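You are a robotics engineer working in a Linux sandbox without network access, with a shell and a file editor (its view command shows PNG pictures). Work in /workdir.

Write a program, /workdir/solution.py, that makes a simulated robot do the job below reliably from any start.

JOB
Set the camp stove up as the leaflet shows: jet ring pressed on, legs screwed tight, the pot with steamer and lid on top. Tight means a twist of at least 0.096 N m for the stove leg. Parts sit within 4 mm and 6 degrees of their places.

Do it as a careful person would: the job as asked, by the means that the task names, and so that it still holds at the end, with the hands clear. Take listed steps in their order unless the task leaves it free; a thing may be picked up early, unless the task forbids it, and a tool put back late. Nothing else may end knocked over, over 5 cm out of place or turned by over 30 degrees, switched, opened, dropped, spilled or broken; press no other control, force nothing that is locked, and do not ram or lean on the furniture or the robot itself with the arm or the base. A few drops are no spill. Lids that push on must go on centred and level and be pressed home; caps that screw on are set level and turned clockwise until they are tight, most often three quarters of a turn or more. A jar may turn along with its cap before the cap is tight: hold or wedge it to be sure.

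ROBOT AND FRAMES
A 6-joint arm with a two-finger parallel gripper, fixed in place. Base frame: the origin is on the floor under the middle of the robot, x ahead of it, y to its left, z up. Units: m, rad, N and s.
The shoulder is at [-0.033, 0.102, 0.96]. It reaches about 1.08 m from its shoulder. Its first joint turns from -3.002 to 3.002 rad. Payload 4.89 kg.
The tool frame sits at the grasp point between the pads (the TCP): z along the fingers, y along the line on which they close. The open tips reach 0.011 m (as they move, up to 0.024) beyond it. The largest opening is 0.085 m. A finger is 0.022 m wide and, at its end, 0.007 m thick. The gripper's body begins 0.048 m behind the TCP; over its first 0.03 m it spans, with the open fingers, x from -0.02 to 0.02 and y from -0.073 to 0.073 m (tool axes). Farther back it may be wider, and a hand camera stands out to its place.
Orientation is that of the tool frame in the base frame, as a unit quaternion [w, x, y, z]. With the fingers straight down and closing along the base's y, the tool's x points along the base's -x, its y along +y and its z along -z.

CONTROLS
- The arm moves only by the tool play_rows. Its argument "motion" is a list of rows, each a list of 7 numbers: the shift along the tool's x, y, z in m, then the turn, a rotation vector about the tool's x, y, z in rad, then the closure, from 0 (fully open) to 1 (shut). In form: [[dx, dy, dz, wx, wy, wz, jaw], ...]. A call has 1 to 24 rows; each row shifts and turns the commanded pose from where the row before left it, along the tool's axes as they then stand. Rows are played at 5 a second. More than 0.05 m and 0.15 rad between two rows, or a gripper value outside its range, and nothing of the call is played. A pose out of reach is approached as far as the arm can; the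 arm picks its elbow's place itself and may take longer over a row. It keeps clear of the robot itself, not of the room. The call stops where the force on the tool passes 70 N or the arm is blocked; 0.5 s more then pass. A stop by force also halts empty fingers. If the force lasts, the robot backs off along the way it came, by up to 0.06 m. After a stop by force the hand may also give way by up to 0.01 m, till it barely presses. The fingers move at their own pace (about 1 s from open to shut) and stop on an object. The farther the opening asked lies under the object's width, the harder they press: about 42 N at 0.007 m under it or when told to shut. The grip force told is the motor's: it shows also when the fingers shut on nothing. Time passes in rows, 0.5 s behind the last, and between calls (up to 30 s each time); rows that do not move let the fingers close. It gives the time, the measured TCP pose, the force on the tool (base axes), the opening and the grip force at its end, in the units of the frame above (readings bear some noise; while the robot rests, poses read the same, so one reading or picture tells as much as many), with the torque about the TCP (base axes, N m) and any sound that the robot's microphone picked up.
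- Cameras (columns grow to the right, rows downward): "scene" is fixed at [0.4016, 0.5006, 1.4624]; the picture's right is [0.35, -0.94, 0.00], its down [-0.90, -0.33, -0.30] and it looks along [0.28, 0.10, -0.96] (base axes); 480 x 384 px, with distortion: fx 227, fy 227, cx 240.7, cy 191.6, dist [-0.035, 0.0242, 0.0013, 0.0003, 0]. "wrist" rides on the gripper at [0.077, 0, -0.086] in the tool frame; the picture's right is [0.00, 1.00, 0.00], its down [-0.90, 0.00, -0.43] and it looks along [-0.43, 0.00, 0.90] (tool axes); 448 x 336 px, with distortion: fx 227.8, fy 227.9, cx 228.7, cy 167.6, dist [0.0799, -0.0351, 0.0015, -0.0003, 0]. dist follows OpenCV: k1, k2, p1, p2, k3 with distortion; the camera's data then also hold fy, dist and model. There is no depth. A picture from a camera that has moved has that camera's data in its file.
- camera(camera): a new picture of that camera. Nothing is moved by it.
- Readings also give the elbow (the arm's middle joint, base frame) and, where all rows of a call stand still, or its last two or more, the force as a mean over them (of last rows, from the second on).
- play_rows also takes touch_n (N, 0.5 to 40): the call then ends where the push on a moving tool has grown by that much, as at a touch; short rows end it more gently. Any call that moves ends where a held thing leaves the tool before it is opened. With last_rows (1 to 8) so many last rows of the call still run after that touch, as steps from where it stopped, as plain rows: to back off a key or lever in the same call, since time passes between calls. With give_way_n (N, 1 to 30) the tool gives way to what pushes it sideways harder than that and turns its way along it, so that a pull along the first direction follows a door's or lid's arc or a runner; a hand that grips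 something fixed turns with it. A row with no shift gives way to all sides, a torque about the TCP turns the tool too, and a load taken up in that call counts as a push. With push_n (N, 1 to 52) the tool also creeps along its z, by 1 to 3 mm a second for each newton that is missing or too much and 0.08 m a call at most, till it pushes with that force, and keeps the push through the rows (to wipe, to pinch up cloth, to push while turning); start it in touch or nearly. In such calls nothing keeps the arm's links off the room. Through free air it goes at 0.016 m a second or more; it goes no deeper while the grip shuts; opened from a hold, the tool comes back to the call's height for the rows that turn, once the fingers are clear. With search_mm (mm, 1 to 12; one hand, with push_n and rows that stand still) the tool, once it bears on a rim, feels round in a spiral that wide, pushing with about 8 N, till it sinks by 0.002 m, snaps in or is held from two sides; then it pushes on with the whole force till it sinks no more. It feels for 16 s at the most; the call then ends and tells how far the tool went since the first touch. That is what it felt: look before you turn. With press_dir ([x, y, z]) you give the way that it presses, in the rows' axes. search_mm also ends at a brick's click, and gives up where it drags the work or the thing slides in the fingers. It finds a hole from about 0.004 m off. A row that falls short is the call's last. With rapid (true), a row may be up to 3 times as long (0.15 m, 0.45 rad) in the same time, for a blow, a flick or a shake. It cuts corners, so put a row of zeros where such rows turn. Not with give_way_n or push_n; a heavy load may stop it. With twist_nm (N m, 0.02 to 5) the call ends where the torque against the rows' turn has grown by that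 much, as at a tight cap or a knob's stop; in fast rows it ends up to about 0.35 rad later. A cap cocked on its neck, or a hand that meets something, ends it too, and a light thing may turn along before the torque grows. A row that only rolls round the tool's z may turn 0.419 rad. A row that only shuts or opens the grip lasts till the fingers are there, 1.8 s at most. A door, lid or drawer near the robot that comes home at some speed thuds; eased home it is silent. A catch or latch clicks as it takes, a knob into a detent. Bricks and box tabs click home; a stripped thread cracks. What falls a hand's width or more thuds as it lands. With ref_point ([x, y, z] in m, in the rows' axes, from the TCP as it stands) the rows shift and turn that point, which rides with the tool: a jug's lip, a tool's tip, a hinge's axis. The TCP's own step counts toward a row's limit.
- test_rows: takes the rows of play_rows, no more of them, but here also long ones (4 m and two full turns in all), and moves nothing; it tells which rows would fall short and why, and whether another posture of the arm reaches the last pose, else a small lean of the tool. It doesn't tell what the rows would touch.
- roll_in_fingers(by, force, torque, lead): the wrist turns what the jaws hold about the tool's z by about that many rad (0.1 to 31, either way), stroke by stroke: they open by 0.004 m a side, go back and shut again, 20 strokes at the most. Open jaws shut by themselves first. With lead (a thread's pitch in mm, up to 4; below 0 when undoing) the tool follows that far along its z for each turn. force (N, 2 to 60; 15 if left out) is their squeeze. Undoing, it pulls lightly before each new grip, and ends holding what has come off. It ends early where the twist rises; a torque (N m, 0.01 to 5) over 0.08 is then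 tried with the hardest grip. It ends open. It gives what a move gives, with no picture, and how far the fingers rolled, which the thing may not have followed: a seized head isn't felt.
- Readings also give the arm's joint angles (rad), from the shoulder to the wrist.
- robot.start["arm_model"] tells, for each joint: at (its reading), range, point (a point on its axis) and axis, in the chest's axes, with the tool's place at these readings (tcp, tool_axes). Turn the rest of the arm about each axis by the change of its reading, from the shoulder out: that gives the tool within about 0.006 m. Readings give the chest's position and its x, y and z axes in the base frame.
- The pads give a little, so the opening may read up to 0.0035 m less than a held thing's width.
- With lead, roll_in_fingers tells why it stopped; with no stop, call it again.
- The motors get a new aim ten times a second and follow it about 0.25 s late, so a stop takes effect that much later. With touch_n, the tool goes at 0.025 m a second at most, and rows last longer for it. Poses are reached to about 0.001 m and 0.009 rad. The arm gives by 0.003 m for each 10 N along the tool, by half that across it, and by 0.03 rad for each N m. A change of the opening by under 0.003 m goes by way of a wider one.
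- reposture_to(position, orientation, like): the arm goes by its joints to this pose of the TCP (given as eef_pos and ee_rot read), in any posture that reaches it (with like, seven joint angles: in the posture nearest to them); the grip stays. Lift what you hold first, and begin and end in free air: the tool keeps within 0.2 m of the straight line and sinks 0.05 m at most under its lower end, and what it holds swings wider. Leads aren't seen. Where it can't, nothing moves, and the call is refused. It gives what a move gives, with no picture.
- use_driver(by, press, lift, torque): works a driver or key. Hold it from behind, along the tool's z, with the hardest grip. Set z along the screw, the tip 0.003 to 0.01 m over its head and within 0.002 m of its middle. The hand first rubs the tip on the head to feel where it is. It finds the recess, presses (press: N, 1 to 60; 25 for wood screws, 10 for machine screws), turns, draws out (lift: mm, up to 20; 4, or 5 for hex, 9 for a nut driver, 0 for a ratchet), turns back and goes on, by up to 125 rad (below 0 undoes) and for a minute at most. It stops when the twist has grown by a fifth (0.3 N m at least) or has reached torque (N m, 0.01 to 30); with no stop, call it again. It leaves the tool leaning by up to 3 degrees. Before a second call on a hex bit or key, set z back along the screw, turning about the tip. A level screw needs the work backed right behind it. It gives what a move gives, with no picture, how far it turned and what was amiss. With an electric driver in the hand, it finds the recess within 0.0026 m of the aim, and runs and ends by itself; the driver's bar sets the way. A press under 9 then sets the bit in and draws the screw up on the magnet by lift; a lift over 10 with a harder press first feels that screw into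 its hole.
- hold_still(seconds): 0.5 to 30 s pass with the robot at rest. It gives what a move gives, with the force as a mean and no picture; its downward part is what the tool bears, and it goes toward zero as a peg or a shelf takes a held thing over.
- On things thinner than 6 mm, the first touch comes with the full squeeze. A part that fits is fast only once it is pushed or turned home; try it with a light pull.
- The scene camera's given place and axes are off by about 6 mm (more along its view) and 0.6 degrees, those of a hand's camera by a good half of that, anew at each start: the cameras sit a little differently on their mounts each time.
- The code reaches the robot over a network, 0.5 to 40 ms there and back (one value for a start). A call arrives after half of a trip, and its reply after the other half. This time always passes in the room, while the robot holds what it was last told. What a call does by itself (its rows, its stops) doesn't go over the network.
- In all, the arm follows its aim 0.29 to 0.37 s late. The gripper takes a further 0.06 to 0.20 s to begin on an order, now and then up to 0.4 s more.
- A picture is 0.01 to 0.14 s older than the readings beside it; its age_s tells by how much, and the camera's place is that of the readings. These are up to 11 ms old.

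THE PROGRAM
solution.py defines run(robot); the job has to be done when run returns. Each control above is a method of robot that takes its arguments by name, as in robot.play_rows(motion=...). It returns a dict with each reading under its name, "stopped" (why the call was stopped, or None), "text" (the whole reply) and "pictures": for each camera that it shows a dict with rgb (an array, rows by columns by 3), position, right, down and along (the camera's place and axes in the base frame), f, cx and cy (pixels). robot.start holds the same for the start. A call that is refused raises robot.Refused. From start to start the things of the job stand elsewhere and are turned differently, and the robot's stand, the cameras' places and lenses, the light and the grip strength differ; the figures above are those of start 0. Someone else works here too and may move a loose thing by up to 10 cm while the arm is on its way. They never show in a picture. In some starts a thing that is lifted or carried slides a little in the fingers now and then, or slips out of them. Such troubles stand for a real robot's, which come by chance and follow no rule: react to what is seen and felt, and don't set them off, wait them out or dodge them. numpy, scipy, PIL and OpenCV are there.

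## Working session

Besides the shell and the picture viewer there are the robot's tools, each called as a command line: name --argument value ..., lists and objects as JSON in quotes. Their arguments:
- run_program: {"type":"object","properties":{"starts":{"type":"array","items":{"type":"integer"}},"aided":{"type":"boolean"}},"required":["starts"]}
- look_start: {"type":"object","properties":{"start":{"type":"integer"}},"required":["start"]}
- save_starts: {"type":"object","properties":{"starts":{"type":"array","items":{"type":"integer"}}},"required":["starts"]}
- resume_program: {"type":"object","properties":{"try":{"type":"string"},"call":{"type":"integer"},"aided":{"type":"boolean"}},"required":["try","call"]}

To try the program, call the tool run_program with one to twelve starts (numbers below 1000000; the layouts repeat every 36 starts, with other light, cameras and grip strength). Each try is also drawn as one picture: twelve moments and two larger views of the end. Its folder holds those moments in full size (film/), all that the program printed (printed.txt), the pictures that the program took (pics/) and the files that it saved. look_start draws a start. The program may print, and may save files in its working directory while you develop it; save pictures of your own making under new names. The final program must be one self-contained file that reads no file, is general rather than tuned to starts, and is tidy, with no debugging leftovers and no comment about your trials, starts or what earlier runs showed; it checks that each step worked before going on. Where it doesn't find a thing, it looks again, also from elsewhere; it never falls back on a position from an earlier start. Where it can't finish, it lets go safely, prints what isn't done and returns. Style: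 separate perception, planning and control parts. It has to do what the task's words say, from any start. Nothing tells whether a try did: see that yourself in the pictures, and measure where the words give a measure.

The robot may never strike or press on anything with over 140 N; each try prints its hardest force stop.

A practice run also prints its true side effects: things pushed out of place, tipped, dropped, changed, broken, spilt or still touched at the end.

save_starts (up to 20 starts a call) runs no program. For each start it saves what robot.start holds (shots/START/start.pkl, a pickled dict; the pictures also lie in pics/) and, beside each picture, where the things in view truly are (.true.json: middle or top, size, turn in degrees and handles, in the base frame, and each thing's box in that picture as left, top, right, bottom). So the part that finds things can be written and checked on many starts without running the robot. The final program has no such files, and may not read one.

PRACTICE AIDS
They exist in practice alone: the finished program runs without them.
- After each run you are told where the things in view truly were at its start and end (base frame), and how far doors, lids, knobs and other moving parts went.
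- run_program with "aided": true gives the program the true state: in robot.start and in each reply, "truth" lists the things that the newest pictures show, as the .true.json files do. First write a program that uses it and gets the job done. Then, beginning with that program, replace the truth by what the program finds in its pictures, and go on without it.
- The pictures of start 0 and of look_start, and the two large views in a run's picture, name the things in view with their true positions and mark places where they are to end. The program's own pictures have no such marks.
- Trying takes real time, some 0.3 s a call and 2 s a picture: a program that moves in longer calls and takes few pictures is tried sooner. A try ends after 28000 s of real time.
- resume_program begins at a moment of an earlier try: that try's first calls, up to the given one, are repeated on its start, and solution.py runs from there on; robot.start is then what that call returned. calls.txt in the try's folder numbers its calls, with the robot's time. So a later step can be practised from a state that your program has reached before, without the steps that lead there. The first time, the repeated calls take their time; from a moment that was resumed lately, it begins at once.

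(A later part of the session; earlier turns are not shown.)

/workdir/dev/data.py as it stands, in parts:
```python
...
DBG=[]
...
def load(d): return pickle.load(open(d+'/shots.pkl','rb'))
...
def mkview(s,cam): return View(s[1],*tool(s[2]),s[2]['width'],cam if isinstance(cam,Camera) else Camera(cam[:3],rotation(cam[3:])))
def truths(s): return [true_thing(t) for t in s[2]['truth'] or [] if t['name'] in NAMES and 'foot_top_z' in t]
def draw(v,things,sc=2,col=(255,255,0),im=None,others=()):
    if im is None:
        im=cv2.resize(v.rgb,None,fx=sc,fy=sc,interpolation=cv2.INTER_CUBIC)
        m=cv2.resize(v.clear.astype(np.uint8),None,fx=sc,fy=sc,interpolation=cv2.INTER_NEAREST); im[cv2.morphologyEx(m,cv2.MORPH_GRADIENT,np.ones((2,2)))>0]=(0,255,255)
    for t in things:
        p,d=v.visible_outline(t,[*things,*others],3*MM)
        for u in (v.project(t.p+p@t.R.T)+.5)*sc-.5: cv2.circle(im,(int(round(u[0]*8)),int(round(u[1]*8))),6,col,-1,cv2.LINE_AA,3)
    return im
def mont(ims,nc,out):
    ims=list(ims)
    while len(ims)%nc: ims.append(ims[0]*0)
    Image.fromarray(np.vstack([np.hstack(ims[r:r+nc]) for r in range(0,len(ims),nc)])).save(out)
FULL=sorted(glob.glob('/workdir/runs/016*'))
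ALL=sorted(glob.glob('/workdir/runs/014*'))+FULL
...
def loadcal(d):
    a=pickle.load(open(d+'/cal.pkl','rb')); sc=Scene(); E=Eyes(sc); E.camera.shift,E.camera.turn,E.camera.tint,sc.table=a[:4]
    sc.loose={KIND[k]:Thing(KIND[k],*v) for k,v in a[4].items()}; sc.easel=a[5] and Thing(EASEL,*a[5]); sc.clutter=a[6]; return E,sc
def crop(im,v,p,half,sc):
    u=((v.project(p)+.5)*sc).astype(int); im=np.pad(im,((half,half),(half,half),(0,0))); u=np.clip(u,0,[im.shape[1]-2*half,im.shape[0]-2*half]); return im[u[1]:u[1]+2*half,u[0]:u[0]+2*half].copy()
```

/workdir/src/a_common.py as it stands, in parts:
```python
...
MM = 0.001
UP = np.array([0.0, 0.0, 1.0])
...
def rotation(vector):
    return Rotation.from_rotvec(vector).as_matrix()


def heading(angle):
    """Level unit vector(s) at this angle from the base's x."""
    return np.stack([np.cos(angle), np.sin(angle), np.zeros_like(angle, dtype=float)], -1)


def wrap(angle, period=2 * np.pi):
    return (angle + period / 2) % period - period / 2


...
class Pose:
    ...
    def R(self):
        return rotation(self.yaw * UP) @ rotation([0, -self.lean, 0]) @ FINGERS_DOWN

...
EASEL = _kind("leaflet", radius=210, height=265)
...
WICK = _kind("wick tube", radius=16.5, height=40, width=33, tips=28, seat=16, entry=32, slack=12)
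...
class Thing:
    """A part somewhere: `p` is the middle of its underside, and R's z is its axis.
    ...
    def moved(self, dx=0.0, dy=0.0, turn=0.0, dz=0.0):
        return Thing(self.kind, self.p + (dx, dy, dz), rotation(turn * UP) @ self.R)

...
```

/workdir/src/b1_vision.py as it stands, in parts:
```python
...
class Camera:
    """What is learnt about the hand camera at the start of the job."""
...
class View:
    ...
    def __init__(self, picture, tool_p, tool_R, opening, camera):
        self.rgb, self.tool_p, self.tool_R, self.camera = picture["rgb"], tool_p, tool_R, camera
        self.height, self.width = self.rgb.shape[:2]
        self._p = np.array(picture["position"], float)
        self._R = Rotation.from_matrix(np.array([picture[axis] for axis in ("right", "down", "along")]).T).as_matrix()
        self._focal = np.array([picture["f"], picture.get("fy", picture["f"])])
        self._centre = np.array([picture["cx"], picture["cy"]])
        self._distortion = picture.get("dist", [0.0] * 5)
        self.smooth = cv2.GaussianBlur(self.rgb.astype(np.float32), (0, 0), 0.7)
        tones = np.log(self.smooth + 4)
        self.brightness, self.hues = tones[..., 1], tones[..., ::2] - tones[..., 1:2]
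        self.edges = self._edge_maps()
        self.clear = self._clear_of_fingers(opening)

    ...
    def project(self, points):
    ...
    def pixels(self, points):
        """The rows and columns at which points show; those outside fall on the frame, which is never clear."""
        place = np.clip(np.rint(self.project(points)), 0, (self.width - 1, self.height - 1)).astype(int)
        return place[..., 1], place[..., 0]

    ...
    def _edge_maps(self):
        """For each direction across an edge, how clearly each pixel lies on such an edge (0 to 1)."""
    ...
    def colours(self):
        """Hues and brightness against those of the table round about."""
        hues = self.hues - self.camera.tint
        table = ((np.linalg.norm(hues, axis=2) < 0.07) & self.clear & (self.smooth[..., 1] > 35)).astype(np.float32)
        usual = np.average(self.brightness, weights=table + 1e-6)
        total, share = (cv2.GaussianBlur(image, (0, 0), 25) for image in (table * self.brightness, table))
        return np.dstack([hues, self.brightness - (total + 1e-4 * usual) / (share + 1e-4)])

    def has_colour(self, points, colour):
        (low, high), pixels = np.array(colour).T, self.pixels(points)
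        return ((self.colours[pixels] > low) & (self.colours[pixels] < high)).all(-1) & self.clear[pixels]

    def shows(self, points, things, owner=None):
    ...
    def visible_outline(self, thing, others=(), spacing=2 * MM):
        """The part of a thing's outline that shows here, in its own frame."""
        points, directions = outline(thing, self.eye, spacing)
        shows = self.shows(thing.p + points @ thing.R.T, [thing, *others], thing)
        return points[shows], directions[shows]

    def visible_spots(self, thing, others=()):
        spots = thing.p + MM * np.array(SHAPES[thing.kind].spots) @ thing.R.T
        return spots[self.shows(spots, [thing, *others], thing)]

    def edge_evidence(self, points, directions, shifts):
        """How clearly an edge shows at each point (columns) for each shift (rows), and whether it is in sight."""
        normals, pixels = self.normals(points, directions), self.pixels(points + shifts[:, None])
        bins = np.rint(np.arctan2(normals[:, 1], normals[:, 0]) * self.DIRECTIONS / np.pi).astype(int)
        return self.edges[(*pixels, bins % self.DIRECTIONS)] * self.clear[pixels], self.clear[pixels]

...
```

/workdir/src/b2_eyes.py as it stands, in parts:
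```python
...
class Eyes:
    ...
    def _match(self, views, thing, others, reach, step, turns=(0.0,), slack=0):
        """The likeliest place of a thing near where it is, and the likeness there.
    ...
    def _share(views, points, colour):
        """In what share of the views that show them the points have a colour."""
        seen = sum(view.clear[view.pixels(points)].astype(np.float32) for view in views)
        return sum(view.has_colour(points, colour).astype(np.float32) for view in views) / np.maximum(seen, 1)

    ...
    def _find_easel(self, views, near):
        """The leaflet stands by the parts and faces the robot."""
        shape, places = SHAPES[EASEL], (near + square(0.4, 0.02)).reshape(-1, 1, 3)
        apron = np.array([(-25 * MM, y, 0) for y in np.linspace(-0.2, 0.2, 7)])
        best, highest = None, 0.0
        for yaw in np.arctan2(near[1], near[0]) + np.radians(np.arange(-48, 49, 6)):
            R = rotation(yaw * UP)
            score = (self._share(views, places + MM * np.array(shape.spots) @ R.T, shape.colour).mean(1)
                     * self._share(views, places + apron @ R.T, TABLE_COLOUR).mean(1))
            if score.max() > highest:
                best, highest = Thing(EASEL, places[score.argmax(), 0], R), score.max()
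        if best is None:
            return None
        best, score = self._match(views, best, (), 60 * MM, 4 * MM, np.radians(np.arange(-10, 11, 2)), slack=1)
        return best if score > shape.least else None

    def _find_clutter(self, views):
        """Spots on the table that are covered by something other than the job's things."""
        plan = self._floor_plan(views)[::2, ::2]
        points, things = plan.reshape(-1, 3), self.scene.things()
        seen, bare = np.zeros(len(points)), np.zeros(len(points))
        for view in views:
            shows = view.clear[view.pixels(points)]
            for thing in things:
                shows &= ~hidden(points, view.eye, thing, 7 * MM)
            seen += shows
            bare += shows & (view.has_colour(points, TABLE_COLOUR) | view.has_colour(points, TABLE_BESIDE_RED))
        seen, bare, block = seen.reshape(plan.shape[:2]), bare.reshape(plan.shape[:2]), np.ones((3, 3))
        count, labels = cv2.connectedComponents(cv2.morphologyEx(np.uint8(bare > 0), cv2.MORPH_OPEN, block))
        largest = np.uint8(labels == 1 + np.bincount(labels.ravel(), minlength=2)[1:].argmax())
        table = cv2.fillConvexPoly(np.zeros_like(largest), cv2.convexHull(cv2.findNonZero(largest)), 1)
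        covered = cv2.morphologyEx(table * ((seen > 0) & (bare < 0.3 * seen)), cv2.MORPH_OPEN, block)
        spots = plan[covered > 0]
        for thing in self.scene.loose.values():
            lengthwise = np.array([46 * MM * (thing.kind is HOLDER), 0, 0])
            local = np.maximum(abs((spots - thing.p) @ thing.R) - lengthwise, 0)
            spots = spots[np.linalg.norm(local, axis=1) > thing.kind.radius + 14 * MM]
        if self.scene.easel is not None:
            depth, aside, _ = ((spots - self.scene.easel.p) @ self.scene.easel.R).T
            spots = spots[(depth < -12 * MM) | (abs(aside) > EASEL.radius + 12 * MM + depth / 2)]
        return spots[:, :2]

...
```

View /workdir/start0/pics/000_scene.png

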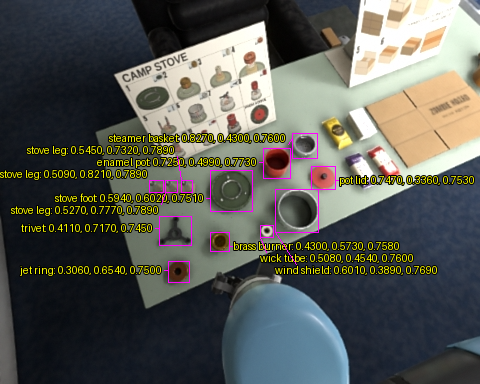

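```bash
cd /workdir; cat > dev/t_cl.py <<'E'
exec(open('/workdir/dev/data.py').read())
ims=[]
for d in sys.argv[1:]:
    E,sc=loadcal(d); sh=load(d)
    for s in sh[:6]:
        v=mkview(s,E.camera); im=draw(v,[sc.easel] if sc.easel else [],1)
        for x,y in sc.clutter:
            u=v.project(np.array([x,y,sc.table])); cv2.circle(im,(int(u[0]),int(u[1])),1,(255,0,255),-1)
        ims.append(im)
mont(ims,3,'v/a.png')
E
python3 dev/t_cl.py runs/016_start100 runs/016_start106
```

```text
(no output)
```

View /workdir/v/a.png

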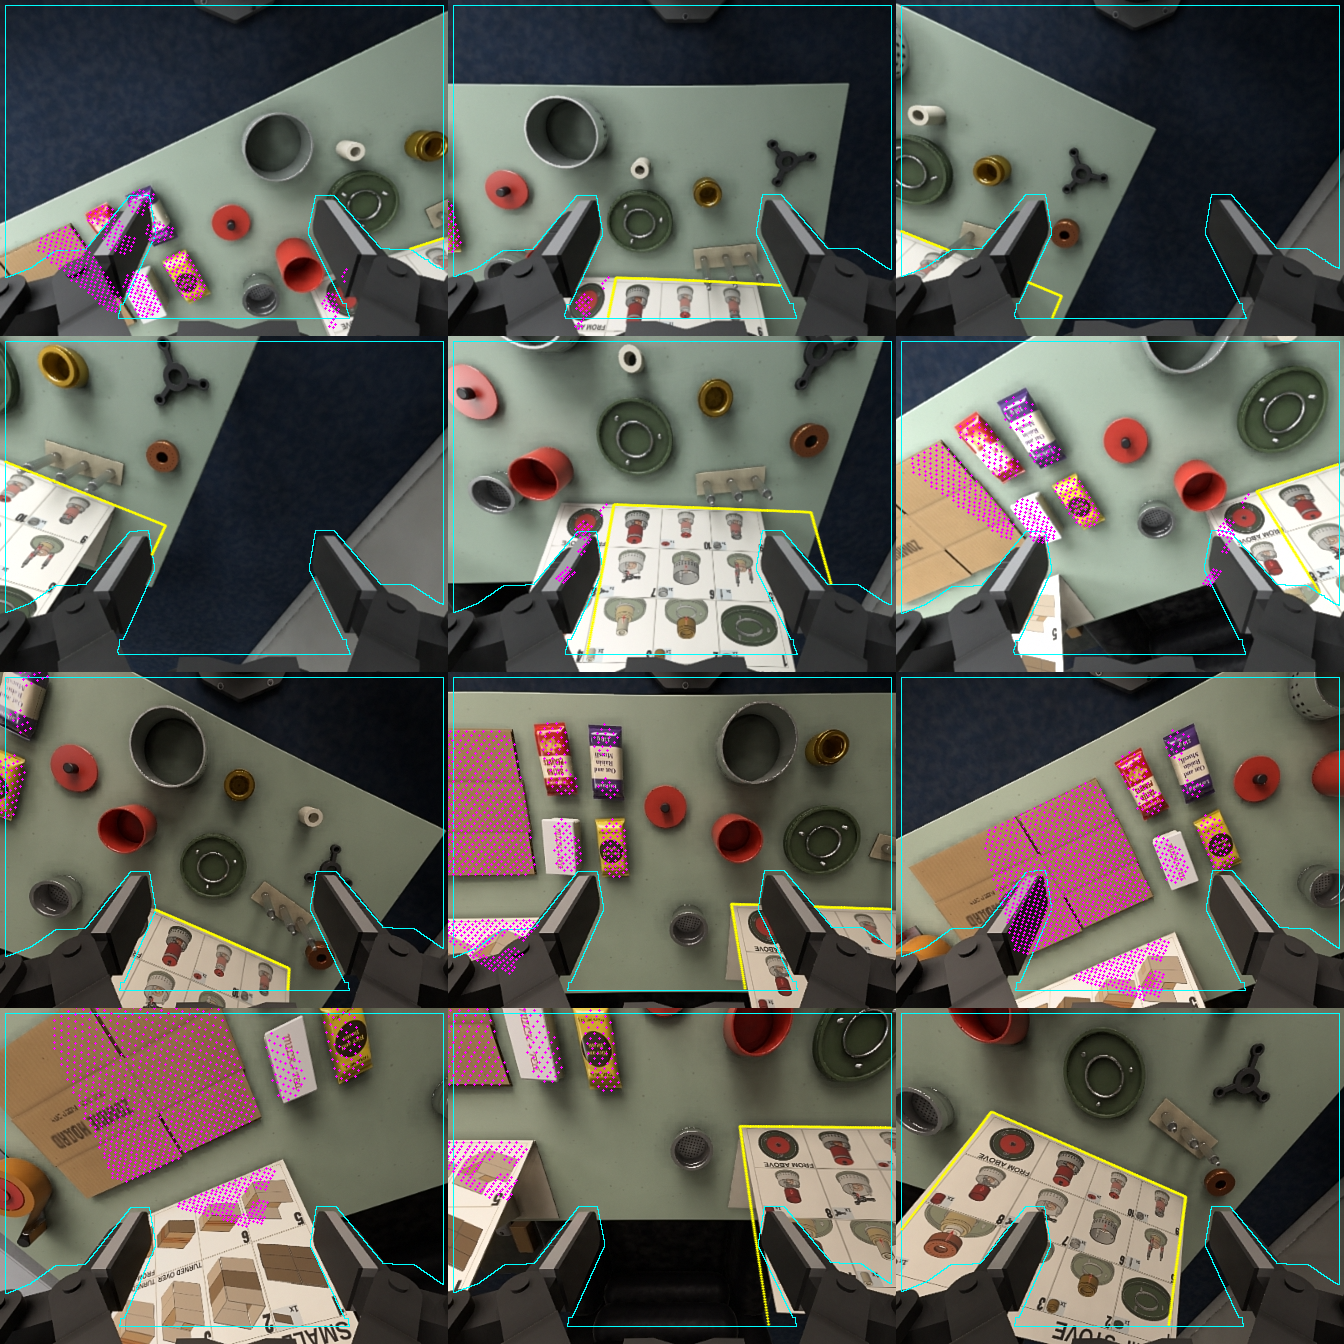

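```bash
cd /workdir; cat > dev/t_ea.py <<'E'
exec(open('/workdir/dev/data.py').read())
from multiprocessing import Pool
def one(d):
    E,sc=loadcal(d); sh=load(d); cam=Camera(tint=E.camera.tint); E.camera=cam; sc.table=.74
    vs=[mkview(s,cam) for s in sh[:6]]
    t=[t for s in sh[:10] for t in s[2]['truth'] if t['name']=='leaflet' and t['centre'][1]>.45]
    f=np.radians(t[0]['yaw']+90); T=Thing(EASEL,np.array([*t[0]['centre'][:2],.74])-.0965*heading(f),rotation(f*UP))
    DBG.clear()
    e=E._find_easel(vs,np.mean([t.p for t in sc.loose.values()],0))
    if len(sys.argv)>2:
        for y in np.arange(-.15,.151,.03):
            P=T.p+T.R@[0,y,0]
            print(round(y,2),E._share(vs,P+MM*np.array(SHAPES[EASEL].spots)@T.R.T,SHAPES[EASEL].colour).reshape(7,4).mean(1), E._match(vs,replace(T,p=P),(),16*MM,4*MM,slack=1)[1])
    return f"{d[-9:]} {e and np.round((e.p-T.p)@T.R/MM)[:2]} {e and round(np.degrees(wrap(e.yaw-f)))} {[np.round(x[1:],2) for x in DBG]}"
for r in Pool(2).imap(one,sorted(glob.glob(sys.argv[1])) if len(sys.argv)>1 else ALL): print(r,flush=True)
E
python3 dev/t_ea.py runs/016_start100 1
```

```text
_start100 [-2. -1.] 1 []
```

```bash
cd /workdir; python3 - <<'E'
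s=open('src/b2_eyes.py').read()
old=s[s.index("        best, score = self._match(views, best, (), 60 * MM, 4 * MM"):s.index("    def _find_clutter")]
new='''        turns = np.radians(np.arange(-10, 11, 2))
        best, score = max((self._match(views, best.moved(*aside * best.R[:2, 1]), (), 60 * MM, 4 * MM, turns, slack=1)
                           for aside in (-0.1, 0.0, 0.1)), key=lambda pair: pair[1])
        return best if score > shape.least else None

'''
s=s.replace(old,new)
open('src/b2_eyes.py','w').write(s)
E
time python3 dev/t_surv.py | cut -c1-10,78-
```

```text
4_start36 err 1.2 foot 0.7 yaw [ 0.3 -0.  -0.1] table -0.1 easel [ 1. -3.] 0 cl 647
4_start37 err 1.1 foot 0.9 yaw [ 0.2 -0.2  0.7] table -0.1 easel [ 2. -6.] 0 cl 493
4_start38 err 1.3 foot 0.9 yaw [-0.5  0.3 -0.3] table 0.4 easel [ 1. -4.] -0 cl 231
4_start39  err 0.9 foot 0.9 yaw [-0.5  0.4  0.1] table -0.3 easel [3. 4.] 0 cl 604
4_start40 rr 0.8 foot 0.7 yaw [0.1 0.4 0.5] table -0.1 easel [ 1. -5.] 0 cl 198
4_start41 err 1.4 foot 0.3 yaw [ 0.4  0.3 -0. ] table -0.8 easel [1. 1.] 0 cl 436
4_start42 err 1.8 foot 0.4 yaw [-0.4  0.7  0.3] table -0.9 easel [1. 1.] -0 cl 736
4_start43 rr 1.2 foot 0.7 yaw [-0.1 -0.1  0.3] table -0.5 easel [1. 1.] -0 cl 450
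4_start44 err 1.3 foot 0.9 yaw [ 0.1 -0.4  0.5] table -0.1 easel [ 1. -4.] -0 cl 577
4_start45 err 0.9 foot 0.4 yaw [-0.2 -0.1  0.3] table -0.1 easel [ 1. -2.] -0 cl 639
4_start46 rr 0.9 foot 0.7 yaw [ 0.3  0.1 -0.1] table -0.6 easel [ 2. -4.] -0 cl 509
4_start47 r 1.6 foot 0.7 yaw [-0.2 -0.3  0.4] table -0.5 easel [ 2. -0.] -0 cl 525
_start100 rr 1.5 foot 0.7 yaw [0.6 0.1 0.1] table -0.4 easel [ 1. -4.] 0 cl 423
_start103 err 1.0 foot 0.8 yaw [-0.  -0.6 -0.4] table -0.2 easel [ 2. -6.] 0 cl 364
_start106 err 1.4 foot 1.1 yaw [-0.4  0.   0.2] table -0.9 easel [ 1. -1.] -0 cl 1195
6_start72 err 1.7 foot 0.8 yaw [ 0.5 -0.  -0.2] table -0.5 easel [ 1. -1.] 0 cl 632
6_start75 err 1.1 foot 0.6 yaw [-0.6  0.1  0.2] table -0.3 easel [ 2. -1.] -0 cl 589
6_start84 err 1.7 foot 0.7 yaw [-0.4  0.4  0.4] table -0.4 easel [ 1. -2.] 0 cl 500
6_start85 err 0.7 foot 0.3 yaw [ 0.8 -0.1  0.4] table -0.4 easel [2. 1.] -1 cl 411
6_start86 err 1.3 foot 0.7 yaw [ 0.5 -0.3 -0.5] table -0.1 easel [ 2. -0.] -0 cl 475
6_start87 err 0.9 foot 0.9 yaw [ 0.6 -0.1 -0.2] table -0.6 easel [ 2. -2.] -0 cl 491
6_start93 err 0.9 foot 0.2 yaw [ 0.1 -0.3 -0.1] table 0.1 easel [2. 0.] -0 cl 413
6_start94 err 1.4 foot 0.2 yaw [-0.1  0.1  0.6] table -0.3 easel [1. 2.] 0 cl 416
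6_start97 err 2.0 foot 0.6 yaw [-0.4  0.1 -0. ] table -1.6 easel [ 1. -2.] -0 cl 481
real	2m41.668s
user	5m17.989s
sys	0m0.912s
```

```bash
cd /workdir; cat > dev/t_w.py <<'E'
exec(open('/workdir/dev/data.py').read())
ims=[]
for d in FULL:
    E,sc=loadcal(d); sh=load(d)
    for i,s in enumerate(sh):
        if s[0].startswith('wick tube:pick/approach') and 'find' not in s[0]:
            v=mkview(s,E.camera); t=[t for t in truths(s) if t.kind is WICK]
            if not t: continue
            t=t[0].moved(dz=sc.table-.74); sp=v.visible_spots(t); c=v.colours[v.pixels(sp)]
            pts,di=v.visible_outline(t); ev,cl=v.edge_evidence(t.p+pts@t.R.T,di@t.R.T,np.zeros((1,3)))
            print(d[-3:],i,len(sp),v.has_colour(sp,SHAPES[WICK].colour).mean().round(2),'edge',ev.mean().round(2),np.percentile(c,[10,90],axis=0).T.ravel())
            ims.append(crop(draw(v,[],2),v,t.p+.03*UP,90,2))
mont(ims,7,'v/a.png')
E
python3 dev/t_w.py
```

```text
100 16 17 1.0 edge 0.62 [0.1  0.12 0.02 0.03 0.41 0.59]
103 16 18 1.0 edge 0.63 [ 0.1   0.12 -0.02  0.02  0.11  0.4 ]
106 14 18 1.0 edge 0.59 [0.1  0.12 0.01 0.03 0.36 0.47]
t72 14 18 0.22 edge 0.54 [0.06 0.07 0.04 0.13 0.06 0.43]
t75 14 18 0.94 edge 0.52 [0.09 0.12 0.01 0.04 0.11 0.52]
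t84 14 17 1.0 edge 0.61 [ 0.1   0.12 -0.01  0.01  0.21  0.39]
t85 14 18 1.0 edge 0.63 [0.09 0.12 0.01 0.05 0.15 0.46]
t86 14 18 1.0 edge 0.57 [ 0.11  0.12 -0.04  0.01  0.19  0.46]
t87 14 18 1.0 edge 0.6 [0.1  0.12 0.   0.03 0.22 0.43]
t93 14 18 1.0 edge 0.56 [0.09 0.12 0.02 0.04 0.18 0.43]
t94 14 18 1.0 edge 0.58 [ 0.11  0.12 -0.02  0.01  0.09  0.45]
t97 14 18 1.0 edge 0.61 [0.11 0.12 0.   0.03 0.26 0.43]
```

View /workdir/v/a.png

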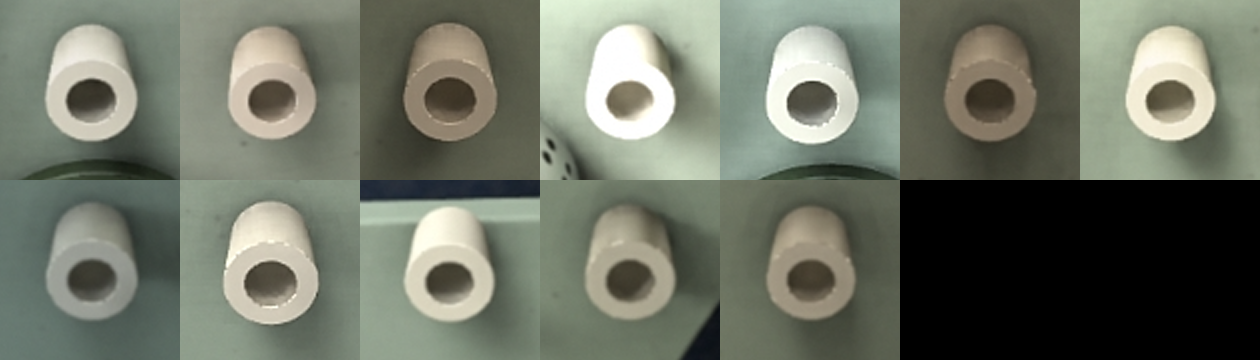

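```bash
cd /workdir; python3 - <<'E'
s=open('src/b1_vision.py').read()
old='''        (low, high), pixels = np.array(colour).T, self.pixels(points)
        return ((self.colours[pixels] > low) & (self.colours[pixels] < high)).all(-1) & self.clear[pixels]
'''
new='''        """Which points show a colour. Glare has no hue, and passes for any colour that may be very bright."""
        (low, high), pixels = np.array(colour).T, self.pixels(points)
        matches = ((self.colours[pixels] > low) & (self.colours[pixels] < high)).all(-1)
        return (matches | self.glare[pixels] & (high[2] > 1.2)) & self.clear[pixels]
'''
assert old in s
s=s.replace(old,new)
s=s.replace('''        self.edges = self._edge_maps()
''','''        self.glare = (self.smooth[..., :2].min(2) > 248) & (self.smooth[..., 2] > 225)
        self.edges = self._edge_maps()
''')
open('src/b1_vision.py','w').write(s)
E
python3 dev/t_w.py | cut -c1-28; grep -h -B12 -A6 "left the tool" runs/016*/log.txt | cut -c1-260 | head -60
```

```text
100 16 17 1.0 edge 0.62 [0.1
103 16 18 1.0 edge 0.63 [ 0.
106 14 18 1.0 edge 0.59 [0.1
t72 14 18 1.0 edge 0.54 [0.0
t75 14 18 0.94 edge 0.52 [0.
t84 14 17 1.0 edge 0.61 [ 0.
t85 14 18 1.0 edge 0.63 [0.0
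t86 14 18 1.0 edge 0.57 [ 0.
t87 14 18 1.0 edge 0.6 [0.1 
t93 14 18 1.0 edge 0.56 [0.0
t94 14 18 1.0 edge 0.58 [ 0.
t97 14 18 1.0 edge 0.61 [0.1
255 621.6 pot withdraw 4  [684.6 598.8 952.1] q6 -0.157 F [0.1, -0.9, 1.0] T 0.01 w 85.5  
256 622.4 pot withdraw 1  [684.7 598.8 952.1] q6 -0.157 F [0.5, 1.1, -0.1] T 0.0 w 85.5  
257 PIC 48 pot  [('e foot', [0.682, 0.596, 0.751], 0.74, 117.0, 0), ('el pot', [0.683, 0.595, 0.865], 0.832, -35.0, 0), ('ot lid', [0.552, 0.49, 0.753], 0.74, -143.0, 0)]
258 625.2 steamer pick/approach/travel 10  [917.9 453.9 829.8] q6 -0.145 F [1.3, 0.0, -0.9] T 0.0 w 85.5  
259 PIC 49 steamer pick/approach [('e foot', [0.682, 0.596, 0.751], 0.74, 117.0, 0), ('basket', [0.922, 0.455, 0.76], 0.74, -22.0, 0)]
260 626.0 steamer pick/close_on 1  [917.8 453.9 829.1] q6 -0.145 F [0.0, -0.3, 0.4] T 0.02 w 85.5  
261 626.9 steamer pick/close_on 1  [919.9 454.1 803.1] q6 -0.145 F [0.0, 1.2, 0.2] T 0.01 w 85.5  
262 627.7 steamer pick/close_on 1  [919.9 454.3 799.8] q6 -0.145 F [0.5, -0.3, -1.0] T 0.03 w 85.5  
263 628.6 steamer pick/close_on 1  [919.6 453.2 799.8] q6 -0.147 F [0.5, 0.7, -0.3] T 0.04 w 85.5  
264 630.2 steamer pick/close_on 5 {'touch_n': 5} [918.8 453.5 782.9] q6 -0.147 F [-0.2, -0.3, 0.1] T -0.02 w 85.5  
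265 632.1 steamer pick/close_on 1  [918.4 453.6 783.3] q6 -0.145 F [-0.2, -0.4, 0.3] T 0.0 w 78.9  
266 633.2 steamer pick 2  [917.9 454.  806.8] q6 -0.145 F [0.1, -0.2, -0.3] T -0.02 w 78.9  
267 635.3 steamer insert/line_up/travel 11  [859.3 466.5 984.5] q6 -0.154 F [-2.1, 2.5, 1.1] T -0.06 w 0.0 stopped in row 8: the held thing left the tool; the commande {'heard': 'thud'}
Traceback (most recent call last):
  File "solution.py", line 922, in run
    try: _run(r)
         ~~~~^^^
  File "solution.py", line 888, in run
    Assembly(robot).run()
--
    ~~~~~~~~~~~^^^^^^
  File "solution.py", line 802, in insert
    self.line_up(seat)
    ~~~~~~~~~~~~^^^^^^
  File "solution.py", line 779, in line_up
    self.travel(self.kinematics.pulled_in(before))
    ~~~~~~~~~~~^^^^^^^^^^^^^^^^^^^^^^^^^^^^^^^^^^^
  File "solution.py", line 650, in travel
    self.arm.move(*self.planner.route(self.arm.aim, goal, opening, self.load))
    ~~~~~~~~~~~~~^^^^^^^^^^^^^^^^^^^^^^^^^^^^^^^^^^^^^^^^^^^^^^^^^^^^^^^^^^^^^
  File "solution.py", line 574, in move
    raise Setback(f"a move was stopped ({stop})")
<run_path>.Setback: a move was stopped (stopped in row 8: the held thing left the tool; the commanded pose is now the measured one)

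268 PIC 50 steamer  [('e foot', [0.682, 0.596, 0.751], 0.74, 117.0, 0), ('basket', [0.909, 0.414, 0.76], 0.74, -25.0, 0)]
269 636.1 steamer  1  [ 863.5  463.6 1029.9] q6 -0.154 F [0.5, 0.2, 0.2] T 0.03 w 0.0  
270 637.0 steamer  1  [ 859.   466.5 1030.7] q6 -0.157 F [0.8, 0.4, -0.3] T 0.01 w 0.0  
271 PIC 51 steamer  [('e foot', [0.682, 0.596, 0.751], 0.74, 117.0, 0), ('basket', [0.909, 0.414, 0.76], 0.74, -25.0, 0)]
```

```bash
cd /workdir; python3 dev/events.py 'runs/016*' | cut -c1-420; sed -n 1,400p runs/016_start72/log.txt | grep -n -i "leg" | sed -n 1,48p | cut -c1-230
```

```text
_start100 search: ['wick', 'leg'] | MOVED brass burner 42 @burner:pick/approach; MOVED brass burner 13 @burner:pick/approach/find_again/look_at
_start103 search: ['burner', 'jet', 'leg', 'leg', 'trivet'] | MOVED brass burner 25 @burner:pick/approach; MOVED brass burner 48 @burner:pick/approach/find_again/look_at; held leg [0.4 0.5 2.7] tilt 0
_start106 search: ['jet'] | 
6_start72 search: ['leg', 'leg', 'trivet'] | MOVED steamer basket 43 @steamer:pick/approach; MOVED steamer basket 34 @steamer:pick/approach/find_again/look_at
6_start75 search: ['leg'] | MOVED jet ring 31 @jet ring:pick/approach; MOVED jet ring 47 @jet ring:pick/approach/find_again/look_at; held leg [ 2.9  0.8 29.6] tilt 0
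6_start84 search: ['wick', 'leg', 'leg', 'wind'] | 
6_start85 search: ['wick', 'trivet'] | MOVED stove foot 13 @leg:bring_foot_within_reach/look_at; MOVED wind shield 35 @wind shield:pick/approach; MOVED wind shield 31 @wind shield:pick/approach/find_again/look_at; held pot [0.9 0.2 5.6] tilt 0; MOVED steamer basket 43 @steamer:; held steamer [ 39.7 -71.9 197.2] tilt 0; held steamer [ 52.4 -69.6 242.4] tilt 0
6_start86 search: ['leg', 'trivet'] | 
6_start87 search: ['burner', 'jet', 'leg', 'trivet'] | MOVED stove foot 44 @leg:bring_foot_within_reach/look_at; held wind shield [-3.   1.2  0.6] tilt 0; MOVED steamer basket 63 @steamer:pick/approach
6_start93 search: ['burner', 'jet', 'leg', 'leg', 'wind'] | 
6_start94 search: ['leg', 'trivet'] | MOVED stove foot 15 @leg:bring_foot_within_reach/look_at
6_start97 search: ['jet', 'leg', 'wind', 'trivet'] | held jet ring [-0.4  0.7  2.6] tilt 0; MOVED stove foot 13 @leg:bring_foot_within_reach/look_at; held trivet [ 0.2 -0.3  2.1] tilt 0
84:84 103.9 leg pick/approach/travel 6  [545.2 729.9 892.2] q6 -0.155 F [-0.4, 0.6, -0.8] T -0.02 w 85.1  
85:85 PIC 22 leg pick/approach [('e foot', [0.595, 0.602, 0.751], 0.74, -53.0, 0), ('ve leg', [0.509, 0.821, 0.789], 0.745, -68.0, 0), ('ve leg', [0.527, 0.777, 0.789], 0.745, -68.0, 0), ('ve leg', [0.545, 0.732, 0.789], 0.745, -6
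86:86 105.6 leg pick/close_on 1  [545.3 729.8 892.2] q6 -0.155 F [0.1, 0.5, 0.1] T 0.0 w 35.9  
87:87 106.5 leg pick/close_on 1  [544.7 730.5 865.4] q6 -0.154 F [-0.2, 0.0, -0.4] T 0.01 w 35.9  
88:88 107.3 leg pick/close_on 1  [544.5 730.7 862.3] q6 -0.154 F [0.3, 0.0, 0.2] T -0.02 w 35.9  
89:89 108.2 leg pick/close_on 1  [545.2 732.  862.3] q6 -0.154 F [-0.4, -0.2, 0.1] T -0.01 w 35.9  
90:90 111.0 leg pick/close_on 11 {'touch_n': 5} [546.7 731.4 824.8] q6 -0.155 F [0.0, -0.2, -0.4] T 0.0 w 35.9  
91:91 112.5 leg pick/close_on 1  [546.6 731.5 825. ] q6 -0.155 F [-0.7, 0.2, 0.6] T 0.03 w 15.7  
92:92 113.7 leg pick 3  [545.6 731.8 859.6] q6 -0.154 F [-0.2, -0.8, -1.3] T 0.01 w 15.7  
93:93 115.6 leg insert/line_up/travel 6  [633.4 628.1 890. ] q6 -0.164 F [0.0, -0.2, -1.9] T 0.0 w 15.7  
94:94 PIC 23 leg insert/line_up [('e foot', [0.595, 0.602, 0.751], 0.74, -53.0, 0), ('ve leg', [0.509, 0.821, 0.789], 0.745, -68.0, 0), ('ve leg', [0.527, 0.777, 0.789], 0.745, -68.0, 0), ('ve leg', [0.633, 0.628, 0.854], 0.81, -7
95:95 116.5 leg insert/line_up 1  [631.6 629.6 853.6] q6 -0.161 F [-0.6, 0.5, -1.3] T 0.02 w 15.7  
96:96 117.4 leg insert/line_up 1  [632.  629.9 850. ] q6 -0.161 F [-0.4, -0.7, -1.3] T 0.0 w 15.7  
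97:97 PIC 24 leg insert/line_up [('e foot', [0.595, 0.602, 0.751], 0.74, -53.0, 0), ('ve leg', [0.509, 0.821, 0.789], 0.745, -68.0, 0), ('ve leg', [0.527, 0.777, 0.789], 0.745, -68.0, 0), ('ve leg', [0.631, 0.63, 0.814], 0.77, -77
98:98 118.9 leg insert 5 {'touch_n': 3} [632.2 630.  841. ] q6 -0.161 F [-0.3, 0.1, -1.8] T 0.04 w 15.7 stopped in row 5: the force on the tool changed by as much a 
99:99 123.7 leg insert 3 {'push_n': 8, 'search_mm': 3} [631.4 629.3 835.8] q6 -0.161 F [0.5, -1.5, 0.5] T -0.01 w 15.7 stopped in row 3: it sank and bears again, or is held from t {'the tool went since the first touch': [-0.0002, 
100:100 125.3 leg let_go 1  [631.5 629.3 835.8] q6 -0.161 F [0.7, -0.3, 0.3] T -0.03 w 26.1  
101:101 126.2 leg screw_tight 1  [631.3 629.5 833.8] q6 -0.159 F [-0.5, 0.4, 0.0] T -0.03 w 26.1  
102:102 190.4 leg screw_tight 0 {'by': 31, 'lead': 1.0, 'torque': 0.13} [631.1 628.9 831.7] q6 2.627 F [1.0, -0.6, 0.0] T -0.03 w 25.0  {'fingers rolled': 18.5, 'strokes': 7}
103:103 234.9 leg screw_tight 0 {'by': 10, 'lead': 1.0, 'torque': 0.13} [631.1 629.4 830.6] q6 -0.251 F [-0.7, 0.2, -0.2] T 0.01 w 25.0 the twist at the wrist rose to the torque asked for {'fingers rolled': 6.301, 'strokes': 5}
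104:104 236.0 leg screw_tight 1  [631.6 629.6 830.6] q6 -0.255 F [0.3, -0.4, 0.3] T 0.04 w 25.0  
105:105 237.2 leg screw_tight 1  [631.6 629.7 830.5] q6 -0.255 F [-0.3, 0.3, 0.3] T 0.0 w 15.6  
106:106 238.1 leg screw_tight 1  [631.4 629.5 830.5] q6 -0.204 F [1.9, 4.1, -0.1] T 0.17 w 15.6  
107:107 238.9 leg screw_tight 1  [631.4 629.4 830.5] q6 -0.145 F [2.4, 4.6, -0.5] T 0.18 w 15.6  
108:108 239.8 leg screw_tight 1  [631.3 629.3 830.5] q6 -0.084 F [2.5, 1.5, 1.0] T 0.25 w 15.6  
109:109 240.7 leg screw_tight 1  [631.2 629.2 830.5] q6 -0.026 F [0.0, -0.1, -0.3] T 0.26 w 16.0  
110:110 241.5 leg screw_tight 1  [631.3 629.2 830.5] q6 0.035 F [0.1, -0.6, -0.7] T 0.21 w 16.0  
111:111 242.4 leg screw_tight 1  [631.3 629.2 830.5] q6 0.096 F [0.0, -0.7, -0.4] T 0.2 w 16.0  
112:112 243.4 leg screw_tight 1  [631.3 629.2 830.5] q6 0.105 F [0.2, 0.4, 0.1] T 0.0 w 25.6  
113:113 244.9 leg withdraw 4  [630.6 627.8 901.4] q6 0.103 F [0.1, 0.6, 0.0] T -0.01 w 25.6  
114:114 246.5 leg withdraw 1  [630.5 628.1 901.4] q6 0.105 F [-0.5, 0.4, 0.4] T -0.01 w 85.1  
115:115 PIC 25 leg  [('e foot', [0.595, 0.602, 0.751], 0.74, -54.0, 0), ('ve leg', [0.509, 0.821, 0.789], 0.745, -68.0, 0), ('ve leg', [0.527, 0.777, 0.789], 0.745, -68.0, 0), ('ve leg', [0.631, 0.629, 0.796], 0.752, -78.0, 0), ('
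116:116 248.5 leg pick/approach/travel 6  [526.5 774.6 893.9] q6 -0.15 F [-0.1, -0.2, -0.6] T -0.01 w 85.1  
117:117 PIC 26 leg pick/approach [('e foot', [0.595, 0.602, 0.751], 0.74, -54.0, 0), ('ve leg', [0.509, 0.821, 0.789], 0.745, -68.0, 0), ('ve leg', [0.527, 0.777, 0.789], 0.745, -68.0, 0), ('ve leg', [0.631, 0.629, 0.796], 0.752, 
118:118 250.0 leg pick/close_on 1  [526.8 774.2 893.9] q6 -0.15 F [0.3, -0.3, 0.0] T 0.01 w 36.5  
119:119 251.0 leg pick/close_on 1  [524.9 773.5 866.6] q6 -0.15 F [0.3, 0.3, -0.1] T -0.03 w 36.5  
120:120 251.9 leg pick/close_on 1  [524.4 774.4 862.4] q6 -0.148 F [0.1, 1.0, -0.6] T -0.01 w 36.5  
121:121 252.7 leg pick/close_on 1  [525.6 774.9 862.5] q6 -0.148 F [0.3, -0.1, 0.7] T 0.0 w 36.5  
122:122 255.6 leg pick/close_on 11 {'touch_n': 5} [525.8 776.5 824.5] q6 -0.148 F [0.7, 0.3, -0.7] T 0.02 w 36.5  
123:123 257.1 leg pick/close_on 1  [525.8 776.5 824.6] q6 -0.148 F [0.8, 0.7, -0.1] T -0.01 w 15.9  
124:124 258.3 leg pick 3  [526.1 775.  859.4] q6 -0.15 F [0.0, 0.3, -0.3] T 0.03 w 15.9  
125:125 260.2 leg insert/line_up/travel 6  [550.4 620.1 889.7] q6 -0.175 F [0.1, -0.7, -0.8] T 0.0 w 15.9  
126:126 PIC 27 leg insert/line_up [('e foot', [0.595, 0.602, 0.751], 0.74, -54.0, 0), ('ve leg', [0.509, 0.821, 0.789], 0.745, -68.0, 0), ('ve leg', [0.551, 0.621, 0.855], 0.81, -75.0, 1), ('ve leg', [0.631, 0.629, 0.796], 0.752, 
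127:127 261.1 leg insert/line_up 1  [549.8 621.6 852.9] q6 -0.173 F [-0.1, -0.3, -1.0] T -0.02 w 15.9  
128:128 261.9 leg insert/line_up 1  [551.2 621.  848.8] q6 -0.175 F [0.2, 0.6, -1.5] T 0.06 w 15.9  
129:129 262.8 leg insert/line_up 1  [552.1 621.  848.5] q6 -0.176 F [-0.1, 0.7, -1.4] T 0.01 w 15.9  
130:130 263.7 leg insert/line_up 1  [552.6 620.1 849.4] q6 -0.176 F [-0.2, 0.3, -1.1] T 0.01 w 15.6  
131:131 PIC 28 leg insert/line_up [('e foot', [0.595, 0.602, 0.751], 0.74, -54.0, 0), ('ve leg', [0.509, 0.821, 0.789], 0.745, -68.0, 0), ('ve leg', [0.553, 0.621, 0.814], 0.77, -75.0, 1), ('ve leg', [0.631, 0.629, 0.796], 0.752, 
```

```bash
cd /workdir; for d in runs/016*; do grep "heard" $d/log.txt | sed -E "s/^[0-9]+ [0-9.]+ ([a-z]+( [a-z]+)?) .*'heard': '([^']*)'.*/\1:\3/" | tr '\n' ';'; echo; done; grep -E "jet ring (insert |let_go)" runs/016_start72/log.txt runs/016_start93/log.txt | cut -c1-300; ls runs/016_start72; cat runs/016_start72/calls.txt | head -3
```

```text
jet ring:snap;
jet ring:snap;
jet ring:snap;
jet ring:snap;
jet ring:snap;
jet ring:snap;
jet ring:snap;steamer:thud;
jet ring:snap;
jet ring:snap;
jet ring:snap;
jet ring:snap;
jet ring:snap;
runs/016_start72/log.txt:78 95.9 jet ring insert 5 {'touch_n': 3} [594.  600.4 803.8] q6 -0.171 F [0.2, 2.1, 0.2] T 0.03 w 56.7 stopped in row 5: the force on the tool changed by as much a {'heard': 'snap'}
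runs/016_start72/log.txt:79 97.3 jet ring insert 4 {'touch_n': 12} [594.1 600.7 803.5] q6 -0.169 F [-2.4, 2.0, 8.0] T 0.0 w 56.7  
runs/016_start72/log.txt:80 99.0 jet ring let_go 1  [594.1 600.7 803.6] q6 -0.169 F [0.5, 0.4, 1.2] T -0.02 w 66.8  
runs/016_start93/log.txt:78 98.1 jet ring insert 5 {'touch_n': 3} [741.2 491.5 809.4] q6 -0.166 F [0.6, -0.3, -0.3] T -0.01 w 56.3 stopped in row 4: the force on the tool changed by as much a 
runs/016_start93/log.txt:79 100.0 jet ring insert 3 {'push_n': 8, 'search_mm': 3} [740.8 491.6 802.9] q6 -0.161 F [0.5, 0.9, 1.0] T -0.02 w 56.3 stopped in row 3: it sank and bears again, or is held from t {'the tool went since the first touch': [-0.0006, 0.0001, -0.0007], 'heard': 'snap'}
runs/016_start93/log.txt:80 101.3 jet ring insert 3 {'touch_n': 12} [740.9 491.7 802.8] q6 -0.162 F [-2.1, -0.4, 10.6] T 0.05 w 56.3  
runs/016_start93/log.txt:81 102.9 jet ring let_go 1  [740.9 491.7 802.9] q6 -0.162 F [-0.2, -1.0, -0.3] T 0.03 w 66.9  
cal.pkl
calls.txt
film.png
log.txt
printed.txt
shots.pkl
solution.py
1 3.3 s play_rows
2 3.3 s camera
3 5.3 s play_rows
```

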